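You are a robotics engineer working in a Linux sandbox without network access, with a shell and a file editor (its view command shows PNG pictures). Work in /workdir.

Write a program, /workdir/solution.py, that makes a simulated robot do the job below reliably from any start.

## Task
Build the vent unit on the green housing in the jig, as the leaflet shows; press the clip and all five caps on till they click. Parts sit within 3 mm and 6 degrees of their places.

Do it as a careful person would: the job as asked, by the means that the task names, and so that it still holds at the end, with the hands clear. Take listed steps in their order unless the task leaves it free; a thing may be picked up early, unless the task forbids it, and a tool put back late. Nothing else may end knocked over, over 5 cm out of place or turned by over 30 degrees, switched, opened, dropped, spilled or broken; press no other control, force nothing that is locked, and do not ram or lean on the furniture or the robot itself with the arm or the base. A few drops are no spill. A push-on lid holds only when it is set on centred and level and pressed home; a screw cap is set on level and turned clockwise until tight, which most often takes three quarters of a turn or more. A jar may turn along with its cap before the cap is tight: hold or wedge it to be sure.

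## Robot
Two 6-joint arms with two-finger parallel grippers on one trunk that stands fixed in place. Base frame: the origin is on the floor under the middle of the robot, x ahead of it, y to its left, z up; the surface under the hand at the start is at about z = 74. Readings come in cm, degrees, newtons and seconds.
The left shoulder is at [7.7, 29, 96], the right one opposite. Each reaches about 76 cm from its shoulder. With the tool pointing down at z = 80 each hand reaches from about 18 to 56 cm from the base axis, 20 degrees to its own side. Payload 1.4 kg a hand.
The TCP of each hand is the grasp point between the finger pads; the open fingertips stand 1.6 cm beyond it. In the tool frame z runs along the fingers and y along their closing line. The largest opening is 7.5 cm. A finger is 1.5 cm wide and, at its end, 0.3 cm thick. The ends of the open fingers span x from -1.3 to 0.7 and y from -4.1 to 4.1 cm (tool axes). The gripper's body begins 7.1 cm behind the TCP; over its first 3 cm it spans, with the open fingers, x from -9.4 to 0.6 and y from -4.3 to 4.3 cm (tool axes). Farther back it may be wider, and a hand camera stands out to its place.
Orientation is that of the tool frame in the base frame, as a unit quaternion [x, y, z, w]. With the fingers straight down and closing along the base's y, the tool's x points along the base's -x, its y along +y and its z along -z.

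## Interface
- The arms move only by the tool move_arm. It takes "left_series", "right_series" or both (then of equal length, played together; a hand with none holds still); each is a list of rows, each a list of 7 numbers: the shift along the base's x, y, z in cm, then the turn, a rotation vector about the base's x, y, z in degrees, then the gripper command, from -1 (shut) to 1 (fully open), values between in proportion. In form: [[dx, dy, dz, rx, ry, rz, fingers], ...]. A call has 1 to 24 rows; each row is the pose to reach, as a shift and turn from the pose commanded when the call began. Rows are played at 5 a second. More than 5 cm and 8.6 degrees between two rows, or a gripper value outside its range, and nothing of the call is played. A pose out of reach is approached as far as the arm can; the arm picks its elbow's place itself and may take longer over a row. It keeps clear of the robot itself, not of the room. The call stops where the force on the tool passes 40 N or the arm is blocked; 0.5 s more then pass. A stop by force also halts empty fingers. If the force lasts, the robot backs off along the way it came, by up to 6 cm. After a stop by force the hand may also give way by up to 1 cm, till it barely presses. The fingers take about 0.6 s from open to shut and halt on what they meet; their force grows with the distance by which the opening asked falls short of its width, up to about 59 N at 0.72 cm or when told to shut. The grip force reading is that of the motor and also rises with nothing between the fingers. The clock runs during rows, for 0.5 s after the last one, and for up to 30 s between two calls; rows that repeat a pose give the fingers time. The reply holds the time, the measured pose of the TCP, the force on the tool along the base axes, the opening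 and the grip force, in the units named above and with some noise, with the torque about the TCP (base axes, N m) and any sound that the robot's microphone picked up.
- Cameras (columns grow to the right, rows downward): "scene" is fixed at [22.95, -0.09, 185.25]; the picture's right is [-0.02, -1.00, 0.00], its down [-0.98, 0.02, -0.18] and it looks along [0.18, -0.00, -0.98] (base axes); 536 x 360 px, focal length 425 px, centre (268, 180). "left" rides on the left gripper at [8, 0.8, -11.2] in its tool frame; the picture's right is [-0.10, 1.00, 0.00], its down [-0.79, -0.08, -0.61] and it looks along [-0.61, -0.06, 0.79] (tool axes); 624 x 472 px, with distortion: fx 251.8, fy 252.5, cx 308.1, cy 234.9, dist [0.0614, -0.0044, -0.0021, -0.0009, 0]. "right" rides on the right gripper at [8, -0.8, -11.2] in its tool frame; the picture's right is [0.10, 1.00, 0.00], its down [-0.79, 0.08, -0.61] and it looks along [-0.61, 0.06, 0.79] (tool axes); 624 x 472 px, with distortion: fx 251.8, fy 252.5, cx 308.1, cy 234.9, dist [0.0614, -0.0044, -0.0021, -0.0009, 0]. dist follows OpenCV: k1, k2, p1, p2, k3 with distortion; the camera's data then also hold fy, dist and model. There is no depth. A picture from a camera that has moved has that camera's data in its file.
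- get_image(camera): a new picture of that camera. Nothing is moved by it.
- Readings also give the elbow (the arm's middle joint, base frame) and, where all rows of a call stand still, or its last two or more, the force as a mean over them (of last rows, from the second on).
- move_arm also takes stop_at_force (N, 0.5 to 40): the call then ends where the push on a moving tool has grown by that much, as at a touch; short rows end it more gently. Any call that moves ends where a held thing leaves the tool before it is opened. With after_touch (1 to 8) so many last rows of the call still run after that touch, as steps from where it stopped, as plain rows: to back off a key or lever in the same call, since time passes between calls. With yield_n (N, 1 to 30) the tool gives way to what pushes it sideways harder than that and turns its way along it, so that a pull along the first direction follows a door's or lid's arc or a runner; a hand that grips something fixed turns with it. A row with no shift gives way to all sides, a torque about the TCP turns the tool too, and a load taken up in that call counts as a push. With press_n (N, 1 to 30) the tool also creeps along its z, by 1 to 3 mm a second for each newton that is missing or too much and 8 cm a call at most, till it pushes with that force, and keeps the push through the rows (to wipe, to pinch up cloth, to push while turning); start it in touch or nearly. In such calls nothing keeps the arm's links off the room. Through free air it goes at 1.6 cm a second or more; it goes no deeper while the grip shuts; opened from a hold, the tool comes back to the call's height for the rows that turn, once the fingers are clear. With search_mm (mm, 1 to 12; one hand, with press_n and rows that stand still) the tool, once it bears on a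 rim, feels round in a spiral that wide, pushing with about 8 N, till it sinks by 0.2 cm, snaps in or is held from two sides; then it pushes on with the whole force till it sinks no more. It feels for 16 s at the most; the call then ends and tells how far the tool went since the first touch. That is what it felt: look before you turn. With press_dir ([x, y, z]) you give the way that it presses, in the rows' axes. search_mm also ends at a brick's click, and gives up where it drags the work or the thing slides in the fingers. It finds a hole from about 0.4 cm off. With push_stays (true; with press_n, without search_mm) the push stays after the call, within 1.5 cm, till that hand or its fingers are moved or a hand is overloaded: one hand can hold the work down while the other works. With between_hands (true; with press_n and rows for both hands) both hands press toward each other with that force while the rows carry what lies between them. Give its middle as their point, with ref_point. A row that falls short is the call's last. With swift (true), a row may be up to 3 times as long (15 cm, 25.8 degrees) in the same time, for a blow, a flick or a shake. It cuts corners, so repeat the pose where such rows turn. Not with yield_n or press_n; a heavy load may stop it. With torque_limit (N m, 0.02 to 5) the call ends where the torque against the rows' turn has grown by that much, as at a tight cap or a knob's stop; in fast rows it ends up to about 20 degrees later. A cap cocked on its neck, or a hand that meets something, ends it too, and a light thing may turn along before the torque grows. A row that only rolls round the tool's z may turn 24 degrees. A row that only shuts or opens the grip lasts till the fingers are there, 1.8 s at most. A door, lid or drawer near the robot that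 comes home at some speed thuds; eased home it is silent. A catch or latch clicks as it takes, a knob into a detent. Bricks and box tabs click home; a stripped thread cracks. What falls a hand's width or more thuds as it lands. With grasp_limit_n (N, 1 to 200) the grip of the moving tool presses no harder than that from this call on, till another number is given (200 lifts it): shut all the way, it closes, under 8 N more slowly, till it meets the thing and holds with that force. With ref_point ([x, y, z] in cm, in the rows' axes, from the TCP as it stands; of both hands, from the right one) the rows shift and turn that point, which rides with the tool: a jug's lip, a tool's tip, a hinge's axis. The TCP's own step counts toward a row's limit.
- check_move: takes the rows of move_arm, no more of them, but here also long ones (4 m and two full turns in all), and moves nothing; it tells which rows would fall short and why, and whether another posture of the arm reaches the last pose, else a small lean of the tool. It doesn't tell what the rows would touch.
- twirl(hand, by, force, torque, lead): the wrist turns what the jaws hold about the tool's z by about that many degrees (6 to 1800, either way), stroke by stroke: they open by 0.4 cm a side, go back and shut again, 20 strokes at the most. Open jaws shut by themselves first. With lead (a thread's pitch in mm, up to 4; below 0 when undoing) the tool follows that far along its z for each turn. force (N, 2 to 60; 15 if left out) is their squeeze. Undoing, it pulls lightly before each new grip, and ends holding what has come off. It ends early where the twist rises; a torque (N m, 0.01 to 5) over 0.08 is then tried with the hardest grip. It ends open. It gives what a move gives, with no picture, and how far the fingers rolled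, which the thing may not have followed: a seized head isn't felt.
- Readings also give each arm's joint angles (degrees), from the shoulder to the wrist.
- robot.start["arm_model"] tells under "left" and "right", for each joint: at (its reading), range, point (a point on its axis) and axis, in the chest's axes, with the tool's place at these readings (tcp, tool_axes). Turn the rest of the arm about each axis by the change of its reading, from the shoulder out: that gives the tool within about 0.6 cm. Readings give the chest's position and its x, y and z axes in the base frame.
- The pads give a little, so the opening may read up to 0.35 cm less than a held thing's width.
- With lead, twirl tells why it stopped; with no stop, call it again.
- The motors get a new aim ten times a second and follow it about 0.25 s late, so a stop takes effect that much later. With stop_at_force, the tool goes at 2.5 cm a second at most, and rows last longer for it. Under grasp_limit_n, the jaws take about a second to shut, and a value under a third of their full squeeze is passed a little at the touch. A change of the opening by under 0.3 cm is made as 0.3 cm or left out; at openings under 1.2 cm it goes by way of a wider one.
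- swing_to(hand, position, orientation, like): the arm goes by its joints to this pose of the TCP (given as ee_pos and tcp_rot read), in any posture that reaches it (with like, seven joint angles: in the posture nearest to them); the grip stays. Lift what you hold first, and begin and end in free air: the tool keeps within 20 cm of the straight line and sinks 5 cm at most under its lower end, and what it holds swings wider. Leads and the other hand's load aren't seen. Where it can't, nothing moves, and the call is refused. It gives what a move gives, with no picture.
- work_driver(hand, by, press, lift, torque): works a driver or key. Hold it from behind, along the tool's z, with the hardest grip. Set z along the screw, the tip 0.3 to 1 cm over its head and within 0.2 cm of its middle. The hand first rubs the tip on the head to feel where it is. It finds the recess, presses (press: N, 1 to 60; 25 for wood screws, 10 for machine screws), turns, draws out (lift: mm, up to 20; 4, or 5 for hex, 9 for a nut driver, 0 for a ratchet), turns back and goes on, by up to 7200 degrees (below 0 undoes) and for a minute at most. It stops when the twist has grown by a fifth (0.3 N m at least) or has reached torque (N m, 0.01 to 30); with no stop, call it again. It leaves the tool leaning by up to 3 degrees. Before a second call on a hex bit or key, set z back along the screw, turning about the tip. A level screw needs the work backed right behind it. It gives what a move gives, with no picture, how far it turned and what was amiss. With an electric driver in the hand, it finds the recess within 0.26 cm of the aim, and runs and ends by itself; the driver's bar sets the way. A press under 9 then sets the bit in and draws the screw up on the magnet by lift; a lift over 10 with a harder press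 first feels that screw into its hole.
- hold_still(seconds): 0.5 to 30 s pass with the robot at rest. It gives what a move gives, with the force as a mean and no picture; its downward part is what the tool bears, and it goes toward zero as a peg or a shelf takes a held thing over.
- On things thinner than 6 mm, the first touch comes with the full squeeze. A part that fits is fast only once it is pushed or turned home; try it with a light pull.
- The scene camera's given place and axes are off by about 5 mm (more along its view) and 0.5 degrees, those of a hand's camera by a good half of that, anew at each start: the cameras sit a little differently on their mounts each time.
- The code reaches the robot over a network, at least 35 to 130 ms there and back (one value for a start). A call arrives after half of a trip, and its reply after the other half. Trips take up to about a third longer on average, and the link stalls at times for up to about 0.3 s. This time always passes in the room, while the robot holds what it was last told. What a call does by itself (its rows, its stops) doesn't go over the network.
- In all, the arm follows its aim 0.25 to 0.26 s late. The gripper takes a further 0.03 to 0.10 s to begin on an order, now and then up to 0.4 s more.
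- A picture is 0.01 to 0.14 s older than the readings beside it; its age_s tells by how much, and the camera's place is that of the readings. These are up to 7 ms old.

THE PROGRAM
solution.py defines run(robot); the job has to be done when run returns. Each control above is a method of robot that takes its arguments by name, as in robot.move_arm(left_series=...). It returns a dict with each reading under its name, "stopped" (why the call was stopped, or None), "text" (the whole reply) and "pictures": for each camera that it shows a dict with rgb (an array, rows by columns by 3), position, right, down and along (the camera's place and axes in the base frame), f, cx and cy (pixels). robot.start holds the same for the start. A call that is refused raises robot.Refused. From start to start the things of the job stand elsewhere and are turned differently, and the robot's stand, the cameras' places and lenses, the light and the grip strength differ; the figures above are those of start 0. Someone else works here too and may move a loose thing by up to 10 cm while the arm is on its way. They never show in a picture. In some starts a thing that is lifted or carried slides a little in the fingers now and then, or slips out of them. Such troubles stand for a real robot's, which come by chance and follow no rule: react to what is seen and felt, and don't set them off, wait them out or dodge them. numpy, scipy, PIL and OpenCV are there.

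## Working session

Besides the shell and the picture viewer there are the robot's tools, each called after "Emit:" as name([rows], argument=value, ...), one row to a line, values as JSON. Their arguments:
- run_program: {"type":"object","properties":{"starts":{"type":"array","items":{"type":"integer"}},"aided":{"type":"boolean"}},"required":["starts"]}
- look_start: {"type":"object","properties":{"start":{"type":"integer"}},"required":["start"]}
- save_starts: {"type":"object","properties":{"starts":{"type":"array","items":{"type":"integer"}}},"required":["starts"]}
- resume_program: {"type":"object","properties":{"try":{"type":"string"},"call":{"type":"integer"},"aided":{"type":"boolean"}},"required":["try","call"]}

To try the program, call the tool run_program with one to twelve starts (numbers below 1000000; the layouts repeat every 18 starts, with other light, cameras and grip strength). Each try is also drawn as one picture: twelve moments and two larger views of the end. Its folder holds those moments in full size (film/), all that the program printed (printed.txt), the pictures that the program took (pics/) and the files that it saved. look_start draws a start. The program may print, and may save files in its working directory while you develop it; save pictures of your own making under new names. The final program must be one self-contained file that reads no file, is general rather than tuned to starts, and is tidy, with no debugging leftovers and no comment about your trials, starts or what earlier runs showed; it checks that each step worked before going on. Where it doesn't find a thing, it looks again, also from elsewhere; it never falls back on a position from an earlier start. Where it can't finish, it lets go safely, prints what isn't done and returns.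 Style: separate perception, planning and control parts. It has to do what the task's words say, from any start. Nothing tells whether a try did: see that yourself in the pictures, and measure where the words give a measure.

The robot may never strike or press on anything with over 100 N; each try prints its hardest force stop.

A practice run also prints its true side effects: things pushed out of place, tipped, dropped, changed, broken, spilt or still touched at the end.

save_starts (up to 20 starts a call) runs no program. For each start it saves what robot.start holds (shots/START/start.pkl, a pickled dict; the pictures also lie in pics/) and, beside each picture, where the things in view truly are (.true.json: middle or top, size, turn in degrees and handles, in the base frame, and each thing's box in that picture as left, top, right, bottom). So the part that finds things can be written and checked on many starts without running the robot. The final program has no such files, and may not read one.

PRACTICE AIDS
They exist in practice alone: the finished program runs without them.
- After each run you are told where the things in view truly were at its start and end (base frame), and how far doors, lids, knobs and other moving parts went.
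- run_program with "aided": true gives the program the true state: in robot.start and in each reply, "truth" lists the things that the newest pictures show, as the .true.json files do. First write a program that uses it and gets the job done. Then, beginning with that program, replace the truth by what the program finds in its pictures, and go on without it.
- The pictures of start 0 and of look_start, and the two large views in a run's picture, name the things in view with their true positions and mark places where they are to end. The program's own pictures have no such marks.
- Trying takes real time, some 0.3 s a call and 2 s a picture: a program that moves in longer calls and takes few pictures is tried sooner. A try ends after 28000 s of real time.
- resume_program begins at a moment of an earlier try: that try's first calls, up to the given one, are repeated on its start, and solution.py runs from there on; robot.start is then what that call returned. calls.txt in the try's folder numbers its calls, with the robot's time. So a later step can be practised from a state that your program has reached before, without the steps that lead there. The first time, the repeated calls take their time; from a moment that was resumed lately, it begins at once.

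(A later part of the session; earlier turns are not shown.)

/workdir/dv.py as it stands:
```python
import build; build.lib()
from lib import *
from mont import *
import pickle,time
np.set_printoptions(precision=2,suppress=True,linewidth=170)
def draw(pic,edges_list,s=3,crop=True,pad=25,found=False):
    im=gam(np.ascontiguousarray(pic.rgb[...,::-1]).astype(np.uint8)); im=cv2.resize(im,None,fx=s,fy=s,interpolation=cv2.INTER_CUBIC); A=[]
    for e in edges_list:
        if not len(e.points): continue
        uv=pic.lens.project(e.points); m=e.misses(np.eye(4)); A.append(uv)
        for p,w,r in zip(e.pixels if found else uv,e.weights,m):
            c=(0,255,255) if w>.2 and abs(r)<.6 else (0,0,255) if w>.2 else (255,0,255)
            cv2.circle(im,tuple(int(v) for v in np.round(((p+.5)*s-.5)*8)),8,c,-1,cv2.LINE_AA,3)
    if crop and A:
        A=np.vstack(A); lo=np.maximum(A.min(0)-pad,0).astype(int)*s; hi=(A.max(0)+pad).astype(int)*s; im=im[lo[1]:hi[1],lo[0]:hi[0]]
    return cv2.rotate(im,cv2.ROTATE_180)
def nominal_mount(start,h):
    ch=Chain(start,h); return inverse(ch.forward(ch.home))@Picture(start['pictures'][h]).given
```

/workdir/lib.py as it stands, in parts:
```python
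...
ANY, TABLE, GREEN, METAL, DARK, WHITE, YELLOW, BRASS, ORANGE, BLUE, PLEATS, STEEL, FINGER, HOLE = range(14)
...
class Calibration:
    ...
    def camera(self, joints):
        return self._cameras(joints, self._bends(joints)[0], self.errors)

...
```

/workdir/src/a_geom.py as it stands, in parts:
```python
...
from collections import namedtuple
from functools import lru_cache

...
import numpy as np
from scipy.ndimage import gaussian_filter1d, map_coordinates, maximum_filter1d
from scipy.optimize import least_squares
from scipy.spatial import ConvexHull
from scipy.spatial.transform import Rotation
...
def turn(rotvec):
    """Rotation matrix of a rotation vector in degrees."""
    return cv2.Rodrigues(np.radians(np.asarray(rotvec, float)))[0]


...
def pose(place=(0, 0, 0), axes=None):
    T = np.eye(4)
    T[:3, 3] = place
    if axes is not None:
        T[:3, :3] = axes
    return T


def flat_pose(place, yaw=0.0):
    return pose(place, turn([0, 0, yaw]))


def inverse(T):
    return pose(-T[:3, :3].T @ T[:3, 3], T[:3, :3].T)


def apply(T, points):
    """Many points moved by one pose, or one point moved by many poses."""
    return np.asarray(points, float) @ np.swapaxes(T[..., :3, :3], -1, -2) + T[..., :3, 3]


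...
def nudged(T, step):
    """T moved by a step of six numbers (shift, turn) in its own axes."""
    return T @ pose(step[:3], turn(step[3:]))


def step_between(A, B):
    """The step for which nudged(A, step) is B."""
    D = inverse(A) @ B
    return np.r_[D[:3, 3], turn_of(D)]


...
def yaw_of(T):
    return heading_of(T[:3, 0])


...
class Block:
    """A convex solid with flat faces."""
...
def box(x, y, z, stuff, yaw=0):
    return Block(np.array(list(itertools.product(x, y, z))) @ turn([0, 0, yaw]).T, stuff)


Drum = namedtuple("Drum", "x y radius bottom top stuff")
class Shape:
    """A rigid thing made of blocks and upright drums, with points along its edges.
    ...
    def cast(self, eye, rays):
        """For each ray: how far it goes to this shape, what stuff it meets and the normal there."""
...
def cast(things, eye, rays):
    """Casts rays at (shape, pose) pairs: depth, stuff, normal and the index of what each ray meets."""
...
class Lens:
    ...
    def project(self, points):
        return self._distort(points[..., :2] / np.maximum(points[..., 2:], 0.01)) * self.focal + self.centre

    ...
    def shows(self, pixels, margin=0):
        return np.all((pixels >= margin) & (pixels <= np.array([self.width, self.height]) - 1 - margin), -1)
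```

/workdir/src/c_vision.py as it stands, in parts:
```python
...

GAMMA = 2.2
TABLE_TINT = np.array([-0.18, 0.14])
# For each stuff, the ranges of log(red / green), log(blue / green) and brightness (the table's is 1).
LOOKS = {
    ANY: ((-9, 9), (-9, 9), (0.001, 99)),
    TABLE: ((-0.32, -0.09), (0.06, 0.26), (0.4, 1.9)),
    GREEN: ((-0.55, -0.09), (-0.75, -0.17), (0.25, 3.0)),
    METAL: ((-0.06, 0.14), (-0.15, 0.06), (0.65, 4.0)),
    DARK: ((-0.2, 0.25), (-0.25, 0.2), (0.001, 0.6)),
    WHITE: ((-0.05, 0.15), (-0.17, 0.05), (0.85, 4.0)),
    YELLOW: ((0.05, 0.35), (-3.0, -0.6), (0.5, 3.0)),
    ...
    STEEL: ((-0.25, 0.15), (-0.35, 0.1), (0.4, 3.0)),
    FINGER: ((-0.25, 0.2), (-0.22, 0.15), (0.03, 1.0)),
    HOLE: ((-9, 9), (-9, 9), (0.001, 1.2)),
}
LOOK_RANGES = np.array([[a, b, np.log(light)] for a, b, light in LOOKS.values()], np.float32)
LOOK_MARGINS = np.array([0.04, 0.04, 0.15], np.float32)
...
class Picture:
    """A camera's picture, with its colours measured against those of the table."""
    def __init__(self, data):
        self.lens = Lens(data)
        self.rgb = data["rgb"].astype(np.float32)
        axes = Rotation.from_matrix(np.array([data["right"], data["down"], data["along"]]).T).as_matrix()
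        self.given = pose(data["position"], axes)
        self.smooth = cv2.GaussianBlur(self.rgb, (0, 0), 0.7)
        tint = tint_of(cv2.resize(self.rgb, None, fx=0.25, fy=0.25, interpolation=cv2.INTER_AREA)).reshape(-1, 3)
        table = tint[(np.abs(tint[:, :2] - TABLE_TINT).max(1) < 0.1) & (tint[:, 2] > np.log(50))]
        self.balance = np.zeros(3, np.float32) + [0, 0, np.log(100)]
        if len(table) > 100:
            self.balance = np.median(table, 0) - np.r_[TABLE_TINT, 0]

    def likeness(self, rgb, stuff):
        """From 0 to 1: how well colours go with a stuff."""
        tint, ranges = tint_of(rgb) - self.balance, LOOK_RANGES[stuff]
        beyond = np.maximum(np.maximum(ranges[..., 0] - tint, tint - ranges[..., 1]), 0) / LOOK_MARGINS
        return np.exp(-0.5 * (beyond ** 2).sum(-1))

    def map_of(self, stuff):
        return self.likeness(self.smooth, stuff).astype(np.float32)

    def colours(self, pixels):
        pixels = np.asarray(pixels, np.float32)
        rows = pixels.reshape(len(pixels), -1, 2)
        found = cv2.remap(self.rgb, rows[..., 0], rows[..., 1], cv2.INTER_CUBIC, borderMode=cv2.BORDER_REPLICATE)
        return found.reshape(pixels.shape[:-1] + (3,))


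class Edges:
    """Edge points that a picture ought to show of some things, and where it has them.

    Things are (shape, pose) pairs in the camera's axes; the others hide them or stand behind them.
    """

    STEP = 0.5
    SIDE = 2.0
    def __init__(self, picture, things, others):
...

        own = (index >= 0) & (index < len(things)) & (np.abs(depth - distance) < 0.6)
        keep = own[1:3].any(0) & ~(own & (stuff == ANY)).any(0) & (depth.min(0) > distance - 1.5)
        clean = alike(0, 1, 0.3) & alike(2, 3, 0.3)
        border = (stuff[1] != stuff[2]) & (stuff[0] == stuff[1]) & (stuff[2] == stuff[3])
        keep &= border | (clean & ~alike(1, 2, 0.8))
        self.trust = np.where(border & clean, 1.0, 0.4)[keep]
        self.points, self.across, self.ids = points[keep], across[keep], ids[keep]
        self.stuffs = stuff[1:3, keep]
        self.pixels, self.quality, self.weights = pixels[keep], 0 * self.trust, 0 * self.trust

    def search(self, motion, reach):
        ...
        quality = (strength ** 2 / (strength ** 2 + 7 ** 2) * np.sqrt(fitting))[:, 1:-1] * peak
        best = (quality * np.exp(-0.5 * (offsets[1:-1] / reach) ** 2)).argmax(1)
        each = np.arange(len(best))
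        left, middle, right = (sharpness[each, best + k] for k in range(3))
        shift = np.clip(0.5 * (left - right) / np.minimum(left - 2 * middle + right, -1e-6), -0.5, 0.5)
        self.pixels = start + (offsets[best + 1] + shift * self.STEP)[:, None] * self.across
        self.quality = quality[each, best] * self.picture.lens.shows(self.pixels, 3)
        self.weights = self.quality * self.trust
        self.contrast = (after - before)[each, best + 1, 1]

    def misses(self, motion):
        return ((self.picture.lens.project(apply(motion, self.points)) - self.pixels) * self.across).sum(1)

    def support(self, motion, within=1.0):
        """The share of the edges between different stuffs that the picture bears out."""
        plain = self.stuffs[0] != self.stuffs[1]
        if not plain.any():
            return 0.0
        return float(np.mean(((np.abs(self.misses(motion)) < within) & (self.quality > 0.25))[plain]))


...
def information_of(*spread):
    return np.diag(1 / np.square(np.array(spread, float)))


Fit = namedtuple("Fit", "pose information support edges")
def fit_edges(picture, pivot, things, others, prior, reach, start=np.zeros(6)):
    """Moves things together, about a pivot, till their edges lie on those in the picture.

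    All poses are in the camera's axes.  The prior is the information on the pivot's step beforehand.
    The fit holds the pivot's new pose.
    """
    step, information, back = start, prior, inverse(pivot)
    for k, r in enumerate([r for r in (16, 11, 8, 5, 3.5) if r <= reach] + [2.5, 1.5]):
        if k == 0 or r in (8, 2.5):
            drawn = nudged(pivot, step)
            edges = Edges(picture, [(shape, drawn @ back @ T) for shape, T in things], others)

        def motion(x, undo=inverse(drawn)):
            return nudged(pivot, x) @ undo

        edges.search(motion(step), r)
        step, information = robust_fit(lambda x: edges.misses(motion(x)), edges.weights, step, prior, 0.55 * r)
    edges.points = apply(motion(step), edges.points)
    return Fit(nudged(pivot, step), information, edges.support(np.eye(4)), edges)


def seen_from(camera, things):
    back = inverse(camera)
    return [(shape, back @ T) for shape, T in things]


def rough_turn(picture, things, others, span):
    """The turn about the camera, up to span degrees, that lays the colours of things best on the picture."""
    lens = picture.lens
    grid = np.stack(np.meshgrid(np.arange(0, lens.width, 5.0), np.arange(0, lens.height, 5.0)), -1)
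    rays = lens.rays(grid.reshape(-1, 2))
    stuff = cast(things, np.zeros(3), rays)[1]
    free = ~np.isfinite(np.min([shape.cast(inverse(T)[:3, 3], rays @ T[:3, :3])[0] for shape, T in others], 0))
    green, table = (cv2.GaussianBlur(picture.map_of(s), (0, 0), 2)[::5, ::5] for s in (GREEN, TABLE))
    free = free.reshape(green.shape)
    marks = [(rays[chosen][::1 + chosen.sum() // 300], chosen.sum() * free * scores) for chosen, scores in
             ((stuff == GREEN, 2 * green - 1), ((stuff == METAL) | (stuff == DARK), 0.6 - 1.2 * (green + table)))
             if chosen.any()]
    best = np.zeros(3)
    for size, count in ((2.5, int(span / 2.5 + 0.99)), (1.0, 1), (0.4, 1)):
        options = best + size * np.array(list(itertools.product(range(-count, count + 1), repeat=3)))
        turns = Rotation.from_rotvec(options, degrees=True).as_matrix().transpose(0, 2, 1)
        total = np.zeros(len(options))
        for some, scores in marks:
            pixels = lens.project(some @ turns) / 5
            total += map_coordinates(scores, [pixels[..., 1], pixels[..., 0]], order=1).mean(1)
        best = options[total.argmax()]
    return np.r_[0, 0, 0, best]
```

View /workdir/v/a.png

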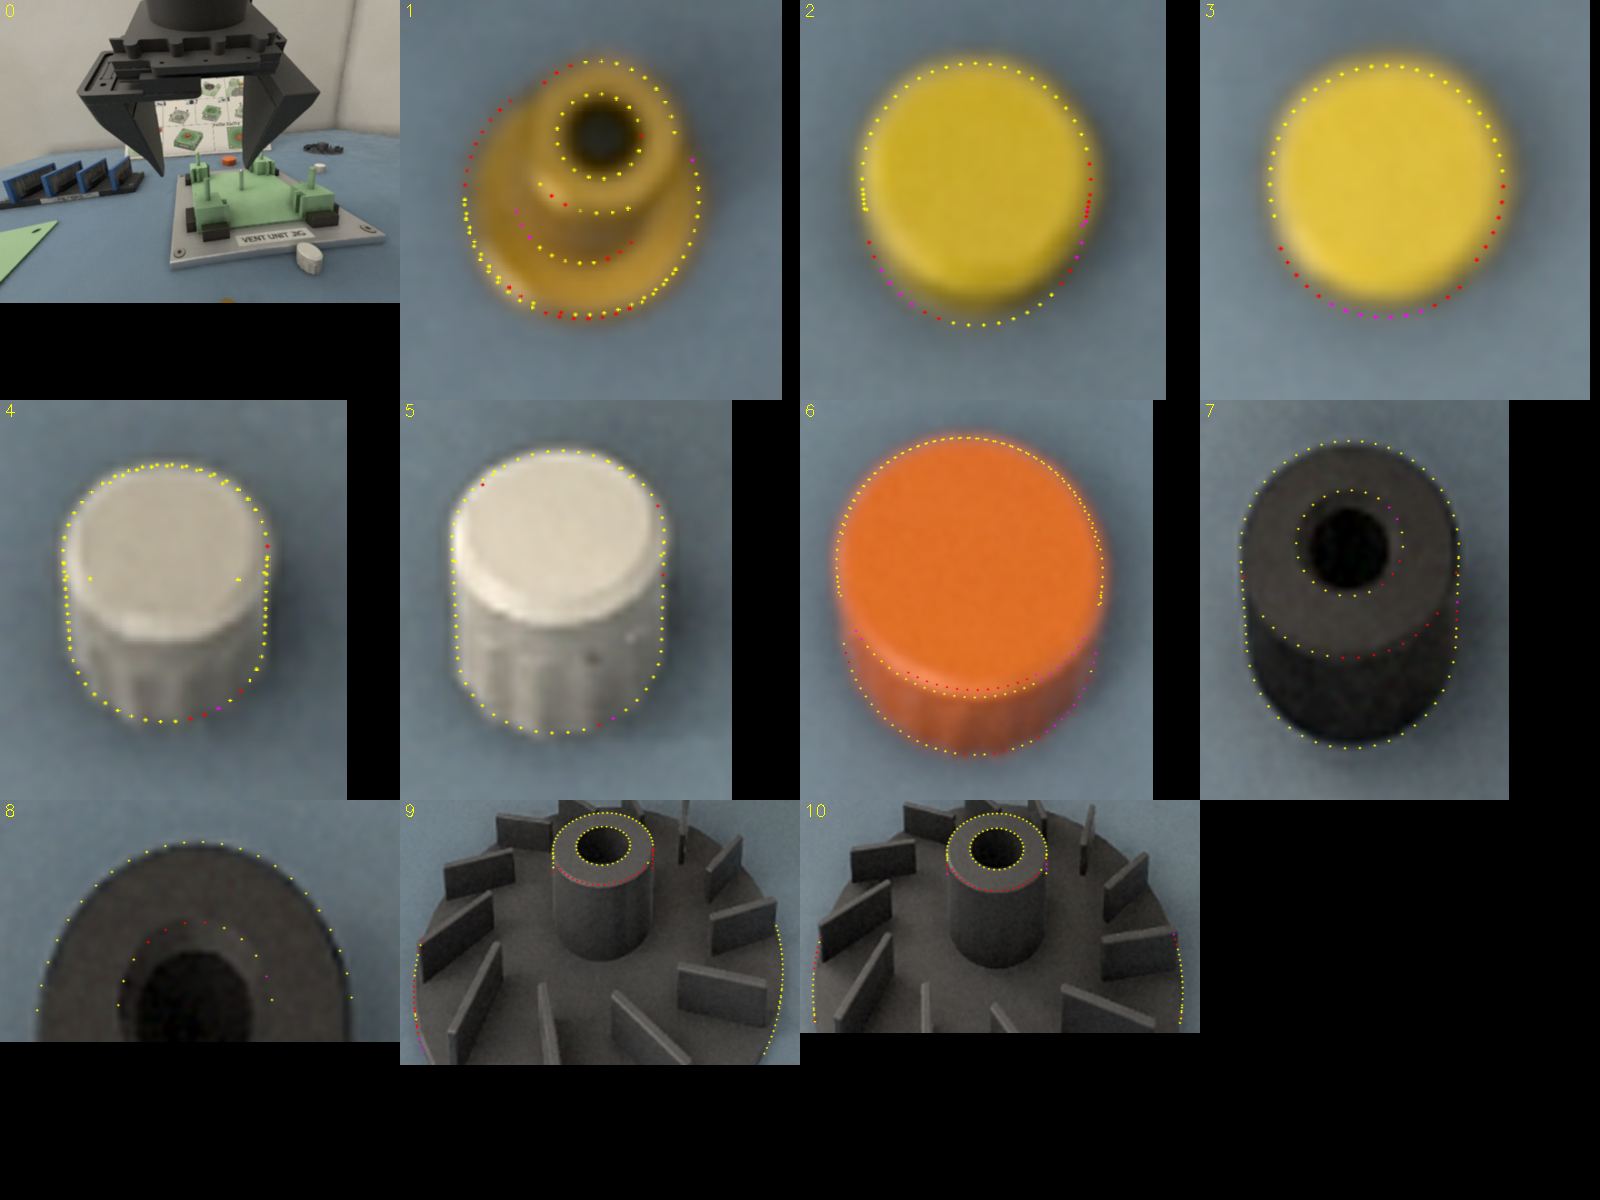

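```bash
cd /workdir && cat > src/b_shapes.py <<'E'
# ======================================================================================
# Shapes of the things.  Each stands on z = 0 of its own axes.
# ======================================================================================

ANY, TABLE, GREEN, METAL, DARK, SLATE, WHITE, YELLOW, BRASS, ORANGE, BLUE, PLEATS, STEEL, HOLE = range(14)
QUARTERS = (0, 90, 180, 270)

PLATE, FLOOR, POST_TOP, PIN_TOP, SPINDLE_TOP = 9.445, 1.18, 3.61, 6.0, 4.3
PIN_PLACES = [(x, y) for x in (-5.6, 5.6) for y in (-5.6, 5.6)]
SLOT_DISTANCE = 6.3
RACK_TOP, RACK_SLOTS = 1.2, (-6.75, -2.25, 2.25, 6.75)


def square(half, bottom, top, stuff):
    return box((-half, half), (-half, half), (bottom, top), stuff)


def jig_solids():
    solids = [square(PLATE, 0, 0.8, METAL), square(7, 0.8, 1.16, GREEN), Drum(0, 0, 0.3, 1.16, 4.25, STEEL)]
    solids += [Drum(x, y, 0.29, POST_TOP, 5.93, GREEN) for x, y in PIN_PLACES]
    for yaw in QUARTERS:
        solids.append(box((4.26, 7), (4.26, 7), (1.16, POST_TOP), GREEN, yaw))
        for side in (-1, 1):
            solids.append(box((7.07, 8.06), (side * 4.04, side * 6.59), (0.8, 1.99), DARK, yaw))
            solids += [box(rib, (side * 3.7, side * 4.26), (1.16, POST_TOP), GREEN, yaw)
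                       for rib in ((5.71, 5.93), (6.67, 7))]
    return solids


def rack_solids():
    rails = [box((-2.5, 2.5), (y + side * 0.35, y + side * 0.69), (1.12, 2.3), DARK)
             for y in RACK_SLOTS for side in (-1, 1)]
    return rails + [box((-3.5, 3.5), (-8.88, 8.88), (0, 1.12), DARK)]


def hole(x, y, radius, height):
    return Drum(x, y, radius, height, height + 0.005, HOLE)


def stack(stuff, *steps):
    """Drums on top of each other, each given by its radius and its top."""
    bottoms = [0] + [top for _, top in steps]
    return [Drum(0, 0, radius, bottom, top, stuff) for (radius, top), bottom in zip(steps, bottoms)]


def cover_solids():
    corners = [(sx * x, sy * y, z) for sx in (-1, 1) for sy in (-1, 1) for x, y in ((7, 6.66), (6.66, 7))
               for z in (0, 0.26)]
    return ([Block(corners, GREEN), Drum(0, 0, 1.3, 0.26, 2.06, GREEN), hole(0, 0, 0.89, 2.06)]
            + [hole(x, y, 0.375, 0.26) for x, y in PIN_PLACES])


class Kind:
    """A kind of part: its shape, and how it is held.

    width is the size between the fingers, tips the height of the fingertips over its underside, squeeze the
    grip in newtons, and period the turn after which it looks the same (0 if it is round).
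    """

    def __init__(self, name, count, stuff, solids, width, tips, squeeze, period=0):
        self.name, self.count, self.stuff = name, count, stuff
        self.width, self.tips, self.squeeze, self.period = width, tips, squeeze, period
        self.shape = Shape(solids, 0.25 if period else 0.15)
        self.radius, self.height = self.shape.high[0], self.shape.high[2]


BUSH = Kind("brass bush", 1, BRASS, stack(BRASS, (1.0, 0.26), (0.59, 2.48)) + [hole(0, 0, 0.32, 2.48)],
            width=1.2, tips=1.1, squeeze=30)
FAN = Kind("fan wheel", 1, SLATE,
           stack(SLATE, (4.2, 0.19), (1.19, 2.18)) + [hole(0, 0, 0.64, 2.18), Drum(0, 0, 3.9, 0.3, 1.0, ANY)],
           width=2.4, tips=1.1, squeeze=30)
CLIP = Kind("spindle clip", 1, YELLOW, stack(YELLOW, (0.9, 0.8), (0.78, 0.93)), width=1.8, tips=0.2, squeeze=30)
FILTER = Kind("filter", 4, BLUE,
              [box((-4.2, 4.2), (-0.25, 0.25), (0, 3.5), BLUE), box((-3.7, 3.7), (-0.255, 0.255), (0.6, 3.09), PLEATS)],
              width=0.5, tips=2.0, squeeze=25, period=180)
DAMPER = Kind("rubber damper", 4, DARK, stack(DARK, (0.9, 1.2)) + [hole(0, 0, 0.42, 1.2)],
              width=1.8, tips=0.3, squeeze=12)
COVER = Kind("cover", 1, GREEN, cover_solids(), width=2.6, tips=0.7, squeeze=40, period=90)
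CAP = Kind("corner cap", 4, WHITE, stack(WHITE, (0.8, 1.22), (0.68, 1.37)), width=1.6, tips=0.4, squeeze=30)
DUST_CAP = Kind("dust cap", 1, ORANGE, stack(ORANGE, (1.7, 1.33), (1.58, 1.47)), width=3.4, tips=0.4, squeeze=30)
KINDS = (BUSH, FAN, CLIP, FILTER, DAMPER, COVER, CAP, DUST_CAP)

JIG = Shape(jig_solids())
RACK = Shape(rack_solids())
TABLE_TOP = Shape([square(200, -2, -1, TABLE)], 100)

# Sections through a finger in the tool's axes: z, front x, back x, inner y and outer y.
FINGER_SECTIONS = ((1.6, 0.54, -0.67, 0.0, 0.28), (-0.87, 0.48, -2.63, 0.0, 0.76), (-2.8, 0.52, -4.78, 0.2, 1.49),
                   (-4.3, 0.52, -6.1, 0.2, 2.13), (-5.15, 0.52, -9.3, 0.2, 2.45))
TIP, TIP_FRONT = FINGER_SECTIONS[0][:2]
WIDEST = 7.5
CAMERA_BODY = box((4.5, 10.2), (-2.6, 2.6), (-14, -9.6), ANY)


def hand_shape(opening):
    return _hand_shape(round(opening * 50) / 50)


@lru_cache(maxsize=None)
def _hand_shape(opening):
    solids = []
    for side in (-1, 1):
        rings = [[(x, side * (opening / 2 + y), z) for x in (front, back) for y in (inner, outer)]
                 for z, front, back, inner, outer in FINGER_SECTIONS]
        solids += [Block(a + b, SLATE) for a, b in zip(rings, rings[1:])]
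    half = max(4.5, opening / 2 + 2.7)
    body = [box((-9.5, 0.8), (-half, half), (-9.5, -5.0), ANY), box((-8, 0.5), (-4, 4), (-20, -9.5), ANY)]
    return Shape(solids + body, 0.2)


class Part:
    """One part, and where it is believed to be."""

    def __init__(self, kind, place, score=0.0):
        self.kind, self.pose, self.score = kind, place, score


class Bench:
    """All that is known of the things, in the jig's axes, whose origin is on the table under the spindle."""

    def __init__(self):
        self.loose, self.fitted = [], []
        self.rack = None
        self.walls = np.zeros((0, 3))

    def unit_things(self):
        return [(JIG, np.eye(4))] + [(part.kind.shape, part.pose) for part in self.fitted]

    def table_things(self, without=None):
        things = [(part.kind.shape, part.pose) for part in self.loose if part is not without]
        return things + ([] if self.rack is None else [(RACK, self.rack)])

    def things(self, without=None):
        return self.unit_things() + self.table_things(without)

    def loose_of(self, kind):
        return [part for part in self.loose if part.kind is kind]

    def missing(self):
        known = [part.kind for part in self.loose + self.fitted]
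        return [kind for kind in KINDS if known.count(kind) < kind.count]


E
python3 - <<'E'
s=open('/workdir/src/c_vision.py').read()
s=s.replace("    FINGER: ((-0.25, 0.2), (-0.22, 0.15), (0.03, 1.0)),\n","")
s=s.replace("    WHITE: (","    SLATE: ((-0.2, 0.2), (-0.22, 0.12), (0.03, 1.0)),\n    WHITE: (")
s=s.replace("for a, b, light in LOOKS.values()]","for _, (a, b, light) in sorted(LOOKS.items())]")
s=s.replace("        self.stuffs = stuff[1:3, keep]\n","        self.stuffs, self.outward = stuff[1:3, keep], (1.0 * own[1] - own[2])[keep]\n")
s=s.replace("        self.contrast = (after - before)[each, best + 1, 1]\n","")
s=s.replace('''    def misses(self, motion):
        return ((self.picture.lens.project(apply(motion, self.points)) - self.pixels) * self.across).sum(1)

    def support(self, motion, within=1.0):''','''    def misses(self, motion, swell=0.0):
        """By how many pixels the edges, moved and with their outlines swollen, miss those found."""
        pixels = self.picture.lens.project(apply(motion, self.points))
        return ((pixels - self.pixels) * self.across).sum(1) + swell * self.outward

    def support(self, swell):''')
s=s.replace("(np.abs(self.misses(motion)) < within)","(np.abs(self.misses(np.eye(4), swell)) < 1)")
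s=s.replace('''    All poses are in the camera's axes.  The prior is the information on the pivot's step beforehand.
    The fit holds the pivot's new pose.
    """
    step, information, back = start, prior, inverse(pivot)
''','''    All poses are in the camera's axes.  The prior is the information on the pivot's step beforehand.
    The fit holds the pivot's new pose.  As blur makes things look bigger or smaller, their swell is fitted too.
    """
    step, prior, back = np.r_[start, 0], block_diag(prior, SWELL ** -2), inverse(pivot)
''')
s=s.replace("drawn = nudged(pivot, step)","drawn = nudged(pivot, step[:6])").replace("return nudged(pivot, x) @ undo","return nudged(pivot, x[:6]) @ undo")
s=s.replace("edges.misses(motion(x)), edges.weights","edges.misses(motion(x), x[6]), edges.weights")
s=s.replace("    return Fit(nudged(pivot, step), information, edges.support(np.eye(4)), edges)","    information = np.linalg.inv(np.linalg.inv(information)[:6, :6])\n    return Fit(nudged(pivot, step[:6]), information, edges.support(step[6]), edges)")
s=s.replace("GAMMA = 2.2\n","GAMMA = 2.2\nSWELL = 0.3\n")
s=s.replace('''    def map_of(self, stuff):
        return self.likeness(self.smooth, stuff).astype(np.float32)
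''','''    def map_of(self, stuff):
        if stuff not in self.maps:
            self.maps[stuff] = self.likeness(self.smooth, stuff).astype(np.float32)
        return self.maps[stuff]

    def grid(self, step):
        """Rays through every so many pixels, as rows and columns."""
        rows, columns = np.mgrid[0:self.lens.height:step, 0:self.lens.width:step]
        return self.lens.rays(np.stack([columns, rows], -1))

    def hidden_by(self, things, step=4):
        """Which pixels these things cover, with a small margin."""
        rays = self.grid(step)
        hit = cast(things, np.zeros(3), rays.reshape(-1, 3))[3].reshape(rays.shape[:2]) >= 0
        hit = np.kron(hit, np.ones((step, step))).astype(np.uint8)[:self.lens.height, :self.lens.width]
        return cv2.dilate(hit, np.ones((step + 1, step + 1), np.uint8), anchor=(0, 0)) > 0
''')
s=s.replace("        self.smooth = cv2","        self.maps = {}\n        self.smooth = cv2")
i=s.index('def rough_turn(')
s=s[:i]+'''def rough_turn(picture, things, others, span):
    """The turn about the camera, up to span degrees, that lays the colours of the jig best on the picture."""
    rays = picture.grid(5).reshape(-1, 3)
    stuff = cast(things, np.zeros(3), rays)[1]
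    free = ~picture.hidden_by(others)[::5, ::5]
    green, table = (cv2.GaussianBlur(picture.map_of(s), (0, 0), 2)[::5, ::5] for s in (GREEN, TABLE))
    marks = [(rays[chosen][::1 + chosen.sum() // 300], chosen.sum() * free * scores) for chosen, scores in
             ((stuff == GREEN, 2 * green - 1), ((stuff == METAL) | (stuff == DARK), 0.6 - 1.2 * (green + table)))
             if chosen.any()]
    best = np.zeros(3)
    for size, count in ((2.5, int(np.ceil(span / 2.5))), (1.0, 1), (0.4, 1)):
        options = best + size * np.array(list(itertools.product(range(-count, count + 1), repeat=3)))
        turns = Rotation.from_rotvec(options, degrees=True).as_matrix().transpose(0, 2, 1)
        total = np.zeros(len(options))
        for some, scores in marks:
            pixels = picture.lens.project(some @ turns) / 5
            total += map_coordinates(scores, [pixels[..., 1], pixels[..., 0]], order=1).mean(1)
        best = options[total.argmax()]
    return np.r_[0, 0, 0, best]


'''
open('/workdir/src/c_vision.py','w').write(s)
s=open('/workdir/src/a_geom.py').read()
s=s.replace("from scipy.ndimage","from scipy.linalg import block_diag\nfrom scipy.ndimage").replace("from scipy.optimize import least_squares\n","")
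open('/workdir/src/a_geom.py','w').write(s)
E
cat > src/c_wfind.py <<'E'
# ======================================================================================
# Perception: finding the things
# ======================================================================================

CELL = 0.4
GRID = np.stack(np.meshgrid(np.arange(-45, 90, CELL), np.arange(-75, 70, CELL), indexing="ij"), -1)
ROUGH = information_of(0.6, 0.6, 0.15, 0.3, 0.3, 4)


def ring(inner, outer):
    return lambda x, y: (np.maximum(abs(x), abs(y)) >= inner) & (np.maximum(abs(x), abs(y)) < outer)


# How the larger things look from above: for each of their colours, its height and where it lies.
JIG_MARKS = ((GREEN, 1.5, ring(0, 6.3)), (METAL, 0.8, ring(8.2, 9.2)), (TABLE, 0, ring(10.2, 11.4)))
COVER_MARKS = ((GREEN, 0.3, ring(0, 6.7)), (TABLE, 0, ring(7.4, 8.6)))
RACK_MARKS = ((BLUE, RACK_TOP + FILTER.height, lambda x, y: (abs(x) < 4.2) & (abs(abs(abs(y) - 4.5) - 2.25) < 0.3)),
              (SLATE, RACK_TOP, lambda x, y: (abs(x) < 3.5) & (abs(y) < 8.8)),
              (TABLE, 0, lambda x, y: (abs(x) < 6) & (abs(y) < 11) & ((abs(x) > 4.8) | (abs(y) > 9.6))))


class View:
    """A picture, its camera's pose, and the hand that is in front of it (in the camera's axes)."""

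    def __init__(self, picture, camera, hand):
        self.picture, self.camera, self.hand = picture, camera, hand

    @cached_property
    def free(self):
        return ~self.picture.hidden_by(self.hand)

    def around(self, things):
        return self.hand + seen_from(self.camera, things + [(TABLE_TOP, np.eye(4))])

    def fit(self, shape, place, prior, others, reach):
        """Fits one thing, starting from place."""
        seen = inverse(self.camera) @ place
        fit = fit_edges(self.picture, seen, [(shape, seen)], self.around(others), prior, reach)
        return fit._replace(pose=self.camera @ fit.pose)

    def pixels_of(self, points):
        """Where points lie in the picture, and whether they are in plain view there."""
        seen = apply(inverse(self.camera), points)
        pixels = self.picture.lens.project(seen)
        shown = self.picture.lens.shows(pixels, 2) & (seen[..., 2] > 0.4 * np.linalg.norm(seen, axis=-1))
        column, row = np.moveaxis(np.where(shown[..., None], pixels.round(), 0).astype(int), -1, 0)
        return (row, column), shown & self.free[row, column]

    def from_above(self, stuff, height):
        """For each cell of the grid at this height: 1 where it shows the stuff, -1 where not, 0 if unseen."""
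        pixels, shown = self.pixels_of(np.dstack([GRID, np.full(GRID.shape[:2], height)]))
        return ((2 * self.picture.map_of(stuff)[pixels] - 1) * shown).astype(np.float32)

    def point_at(self, pixel, height):
        ray = self.camera[:3, :3] @ self.picture.lens.rays(pixel)
        return self.camera[:3, 3] + ray * (height - self.camera[2, 3]) / min(ray[2], -0.05)

    def share_of(self, stuff, shape, place):
        """The share of a thing's visible area that has this stuff's colour; None if it is out of sight."""
        seen = inverse(self.camera) @ place
        corners = self.picture.lens.project(apply(seen, list(itertools.product(*zip(shape.low, shape.high)))))
        pixels = np.stack(np.meshgrid(*np.linspace(corners.min(0), corners.max(0), 24).T), -1).reshape(-1, 2)
        pixels = pixels[self.picture.lens.shows(pixels)]
        _, met, _, index = cast([(shape, seen)] + self.hand, np.zeros(3), self.picture.lens.rays(pixels))
        pixels = pixels[(index == 0) & (met == stuff)]
        if len(pixels) < 12 or seen[2, 3] < 2:
            return None
        return float(self.picture.likeness(self.picture.colours(pixels), stuff).mean())


def match_marks(view, marks, period, table=0.0):
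    """The flat pose at which marks agree best with a view, and how well (up to 1)."""
    maps = [view.from_above(stuff, table + height) for stuff, height, _ in marks]
    cells = CELL * np.stack(np.mgrid[-40:41, -40:41], -1)
    best = (None, -1.0)
    for yaw in np.arange(-period / 2, period / 2, 5.0):
        x, y = np.moveaxis(cells @ turn([0, 0, yaw])[:2, :2], -1, 0)
        scores = sum(cv2.filter2D(seen, -1, inside(x, y) / inside(x, y).sum(), borderType=cv2.BORDER_CONSTANT)
                     for seen, (_, _, inside) in zip(maps, marks)) / len(marks)
        if scores.max() > best[1]:
            best = (flat_pose(np.r_[GRID.reshape(-1, 2)[scores.argmax()], table], yaw), float(scores.max()))
    return best


def level(place, height):
    return flat_pose([place[0, 3], place[1, 3], height], yaw_of(place))


def find_by_marks(view, marks, period, things_at, others):
    """Finds a larger thing; things_at gives its shapes for a pose.  Returns its pose and support, or None."""
    if view.picture.map_of(marks[0][0]).sum() < 150:
        return None
    place, score = match_marks(view, marks, period)
    if score < 0.3:
        return None
    seen = inverse(view.camera) @ place
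    fit = fit_edges(view.picture, seen, things_at(seen), view.around(others), ROUGH, 8)
    return (level(view.camera @ fit.pose, 0), fit.support) if fit.support > 0.5 and len(fit.edges.points) > 80 else None


def filter_places(rack):
    return [rack @ pose([0, y, RACK_TOP]) for y in RACK_SLOTS]


def find_rack(view, bench):
    def things_at(rack):
        return [(RACK, rack)] + [(FILTER.shape, place) for place in filter_places(rack)]

    return find_by_marks(view, RACK_MARKS, 180, things_at, bench.unit_things())


def find_cover(view, bench):
    found = find_by_marks(view, COVER_MARKS, 90, lambda place: [(COVER.shape, place)], bench.unit_things())
    return [Part(COVER, *found)] if found and np.abs(found[0][:2, 3]).max() > PLATE else []


def find_round(view, kind, bench):
    """Round parts of a kind that stand on the table: blobs of its colour and size whose outline fits."""
    mask = ((view.picture.map_of(kind.stuff) > 0.4) & view.free).astype(np.uint8)
    mask = cv2.morphologyEx(mask, cv2.MORPH_OPEN, np.ones((2, 2), np.uint8))
    _, _, sizes, middles = cv2.connectedComponentsWithStats(mask)
    fixed, found = bench.unit_things() + ([] if bench.rack is None else [(RACK, bench.rack)]), []
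    for area, middle in zip(sizes[1:, cv2.CC_STAT_AREA], middles[1:]):
        point = view.point_at(middle, min(kind.height / 2, 0.8))
        distance = np.linalg.norm(point - view.camera[:3, 3])
        usual = np.pi * (kind.radius * view.picture.lens.focal[0] / distance) ** 2
        if not 0.25 < area / usual < 3.5 or usual < 30 or np.abs(point[:2]).max() < PLATE + 0.4:
            continue
        fit = view.fit(kind.shape, pose([point[0], point[1], 0]), ROUGH, fixed, 8 if kind is FAN else 5)
        share = view.share_of(kind.stuff, kind.shape, fit.pose) or 0
        if fit.support > 0.6 and share > 0.4 and len(fit.edges.points) > 15:
            found.append(Part(kind, pose([*fit.pose[:2, 3], 0]), fit.support * share * min(usual / 100, 1.5)))
    return found


def find_parts(view, kind, bench):
    if kind is COVER:
        return find_cover(view, bench)
    if kind is not FILTER:
        return find_round(view, kind, bench)
    places = [] if bench.rack is None else filter_places(bench.rack)
    return [Part(FILTER, place, 1.0) for place in places if (view.share_of(BLUE, FILTER.shape, place) or 0) > 0.3]


def gap_between(a, b):
    return np.linalg.norm(a[:2, 3] - b[:2, 3])


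def merge_sightings(sightings, known):
    """The likeliest parts among sightings from several views, as many as are lacking beside the known ones."""
    groups = []
    for seen in sorted(sightings, key=lambda part: -part.score):
        same = [group for group in groups if group.kind is seen.kind and gap_between(group.pose, seen.pose) < 1.2]
        if same:
            same[0].score += seen.score
        else:
            groups.append(Part(seen.kind, seen.pose, seen.score))
    chosen = list(known)
    for group in sorted(groups, key=lambda part: -part.score):
        taken = any(gap_between(group.pose, part.pose) < (4 if part.kind is FAN else 1.2) for part in chosen)
        if not taken and sum(part.kind is group.kind for part in chosen) < group.kind.count:
            chosen.append(group)
    return chosen[len(known):]


def find_walls(views):
    """Points on the front of what stands up white from the table, such as the leaflet."""
    white, table = (sum(view.from_above(stuff, 0) > 0.3 for view in views) for stuff in (WHITE, TABLE))
    blocked = ((white > 1) & (table == 0) & (np.abs(GRID).max(-1) > PLATE + 5)).astype(np.uint8)
    blocked = cv2.morphologyEx(blocked, cv2.MORPH_OPEN, np.ones((7, 7), np.uint8))
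    depth = CELL * cv2.distanceTransform(cv2.dilate(blocked, np.ones((3, 3), np.uint8)), cv2.DIST_L2, 3)[::3, ::3]
    near = (depth > 0) & (depth < 6)
    return np.c_[GRID[::3, ::3][near], 4 * depth[near]]


def find_mount(picture, mount, opening):
    """The camera's true pose on the tool, from how it sees the fingers."""
    tool, prior = inverse(mount), information_of(0.25, 0.25, 0.3, 0.2, 0.2, 0.2)
    starts = [np.r_[shift, 0, 0, 0] for shift in [np.zeros(3), *(0.35 * np.eye(3)), *(-0.35 * np.eye(3))]]
    fits = [fit_edges(picture, tool, [(hand_shape(opening), tool)], [], prior, 8, start) for start in starts]
    best = max(fits, key=lambda fit: fit.support)
    return inverse(best.pose), best.support


E
sed -i 's/from functools import lru_cache/from functools import cached_property, lru_cache/' src/a_geom.py
sed -i 's/e.misses(np.eye(4))/e.misses(np.eye(4))/' dv.py
cat > t7.py <<'E'
from dv import *
import json
for k in range(18):
    s=pickle.load(open(f'shots/{k}/start.pkl','rb')); out=[]
    t=time.time(); pic=Picture(s['pictures']['scene']); T,sc=match_marks(View(pic,pic.given,[]),JIG_MARKS,90,74); t1=time.time()-t
    for h in('left','right'):
        M=nominal_mount(s,h); pic=Picture(s['pictures'][h]); m,sup=find_mount(pic,M,7.5); T2,s2=match_marks(View(pic,pic.given,[(hand_shape(7.5),inverse(m))]),JIG_MARKS,90,74)
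        out+=[h[0],'%.2f'%sup,step_between(M,m)[:3],T2[:2,3].round(0),'%.2f'%s2]
    print(k,T[:2,3],yaw_of(T).round(),'%.2f'%sc,*out,'%.1f %.1f'%(t1,time.time()-t))
E
python3 t7.py
```

```text
0 [50.2  5. ] 0.0 0.77 l 0.98 [ 0.4  -0.12  0.69] [48.  7.] 0.64 r 1.00 [0.03 0.13 0.15] [53.  4.] 0.53 0.4 1.9
1 [41.4 16.6] 0.0 0.71 l 0.93 [ 0.22  0.05 -0.12] [43. 15.] 0.86 r 1.00 [ 0.01 -0.15 -0.05] [41. 18.] 0.64 0.4 1.9
2 [41.4 15.8] 0.0 0.56 l 0.97 [-0.02  0.12 -0.19] [44. 17.] 0.63 r 0.94 [-0.11  0.19  0.08] [41. 17.] 0.67 0.4 2.0
3 [51.4  5.4] 0.0 1.00 l 0.98 [-0.34 -0.03  0.63] [52.  5.] 0.57 r 0.97 [-0.01  0.21 -0.23] [51.  6.] 0.58 0.4 1.9
4 [56.6  1. ] 0.0 1.00 l 1.00 [-0.15  0.26 -0.11] [56.  1.] 0.52 r 0.95 [-0.11 -0.09  0.18] [58.  6.] 0.45 0.4 1.9
5 [51.8  4.6] 0.0 0.63 l 0.94 [-0.28  0.02  0.75] [53.  7.] 0.65 r 0.95 [-0.19  0.06  0.01] [50.  5.] 0.47 0.4 1.9
6 [34.2 36.2] 40.0 0.28 l 0.98 [-0.23  0.21 -0.1 ] [42. 15.] 0.85 r 1.00 [-0.14 -0.09  0.22] [42. 16.] 0.76 0.4 1.9
7 [53.4  8.6] 0.0 0.54 l 0.90 [-0.27 -0.2  -0.21] [51. 11.] 0.74 r 0.98 [-0.06  0.04 -0.09] [57. 12.] 0.47 0.4 1.9
8 [52.2 10.6] 0.0 1.00 l 0.96 [ 0.26 -0.33 -0.17] [51.  7.] 0.61 r 0.98 [0.03 0.39 0.4 ] [51. 16.] 0.49 0.4 1.8
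9 [33.  51.4] 20.0 0.28 l 0.94 [ 0.07  0.16 -0.06] [43. 15.] 0.85 r 1.00 [-0.55  0.03  0.19] [43. 19.] 0.60 0.4 1.8
10 [52.2  8.2] 0.0 0.52 l 0.98 [-0.04  0.02 -0.03] [51. 11.] 0.53 r 0.98 [-0.02 -0.14  0.09] [54. 15.] 0.43 0.4 1.9
11 [51.8  5.4] 0.0 0.82 l 0.95 [-0.24  0.16  0.7 ] [53.  5.] 0.74 r 1.00 [0.11 0.08 0.07] [53.  7.] 0.50 0.4 1.8
12 [51.8 -0.2] 0.0 0.93 l 0.98 [ 0.31 -0.14  0.17] [48.  0.] 0.59 r 0.98 [ 0.1   0.1  -0.48] [52.  3.] 0.51 0.4 1.8
13 [51.8  1. ] 0.0 0.62 l 0.98 [0.52 0.   0.66] [53. -0.] 0.58 r 1.00 [ 0.28  0.08 -0.26] [48. -1.] 0.67 0.3 1.7
14 [43.  15.8] 0.0 0.74 l 0.98 [-0.32  0.18 -0.6 ] [43. 16.] 0.77 r 0.99 [ 0.02 -0.12 -0.02] [43. 15.] 0.76 0.4 1.8
15 [47.4 15. ] 0.0 0.91 l 0.98 [ 0.18 -0.09  0.02] [47. 13.] 0.82 r 0.98 [-0.06 -0.27  0.14] [49. 21.] 0.46 0.4 1.9
16 [51.4  5.4] 0.0 0.54 l 0.97 [-0.14 -0.02 -0.03] [53.  1.] 0.64 r 0.95 [-0.02  0.09  0.87] [51.  5.] 0.49 0.4 2.0
17 [53.  13.8] 0.0 0.78 l 0.98 [-0.11 -0.02  0.49] [51. 14.] 0.62 r 0.97 [-0.19  0.09 -0.1 ] [49. 15.] 0.58 0.4 1.8
```

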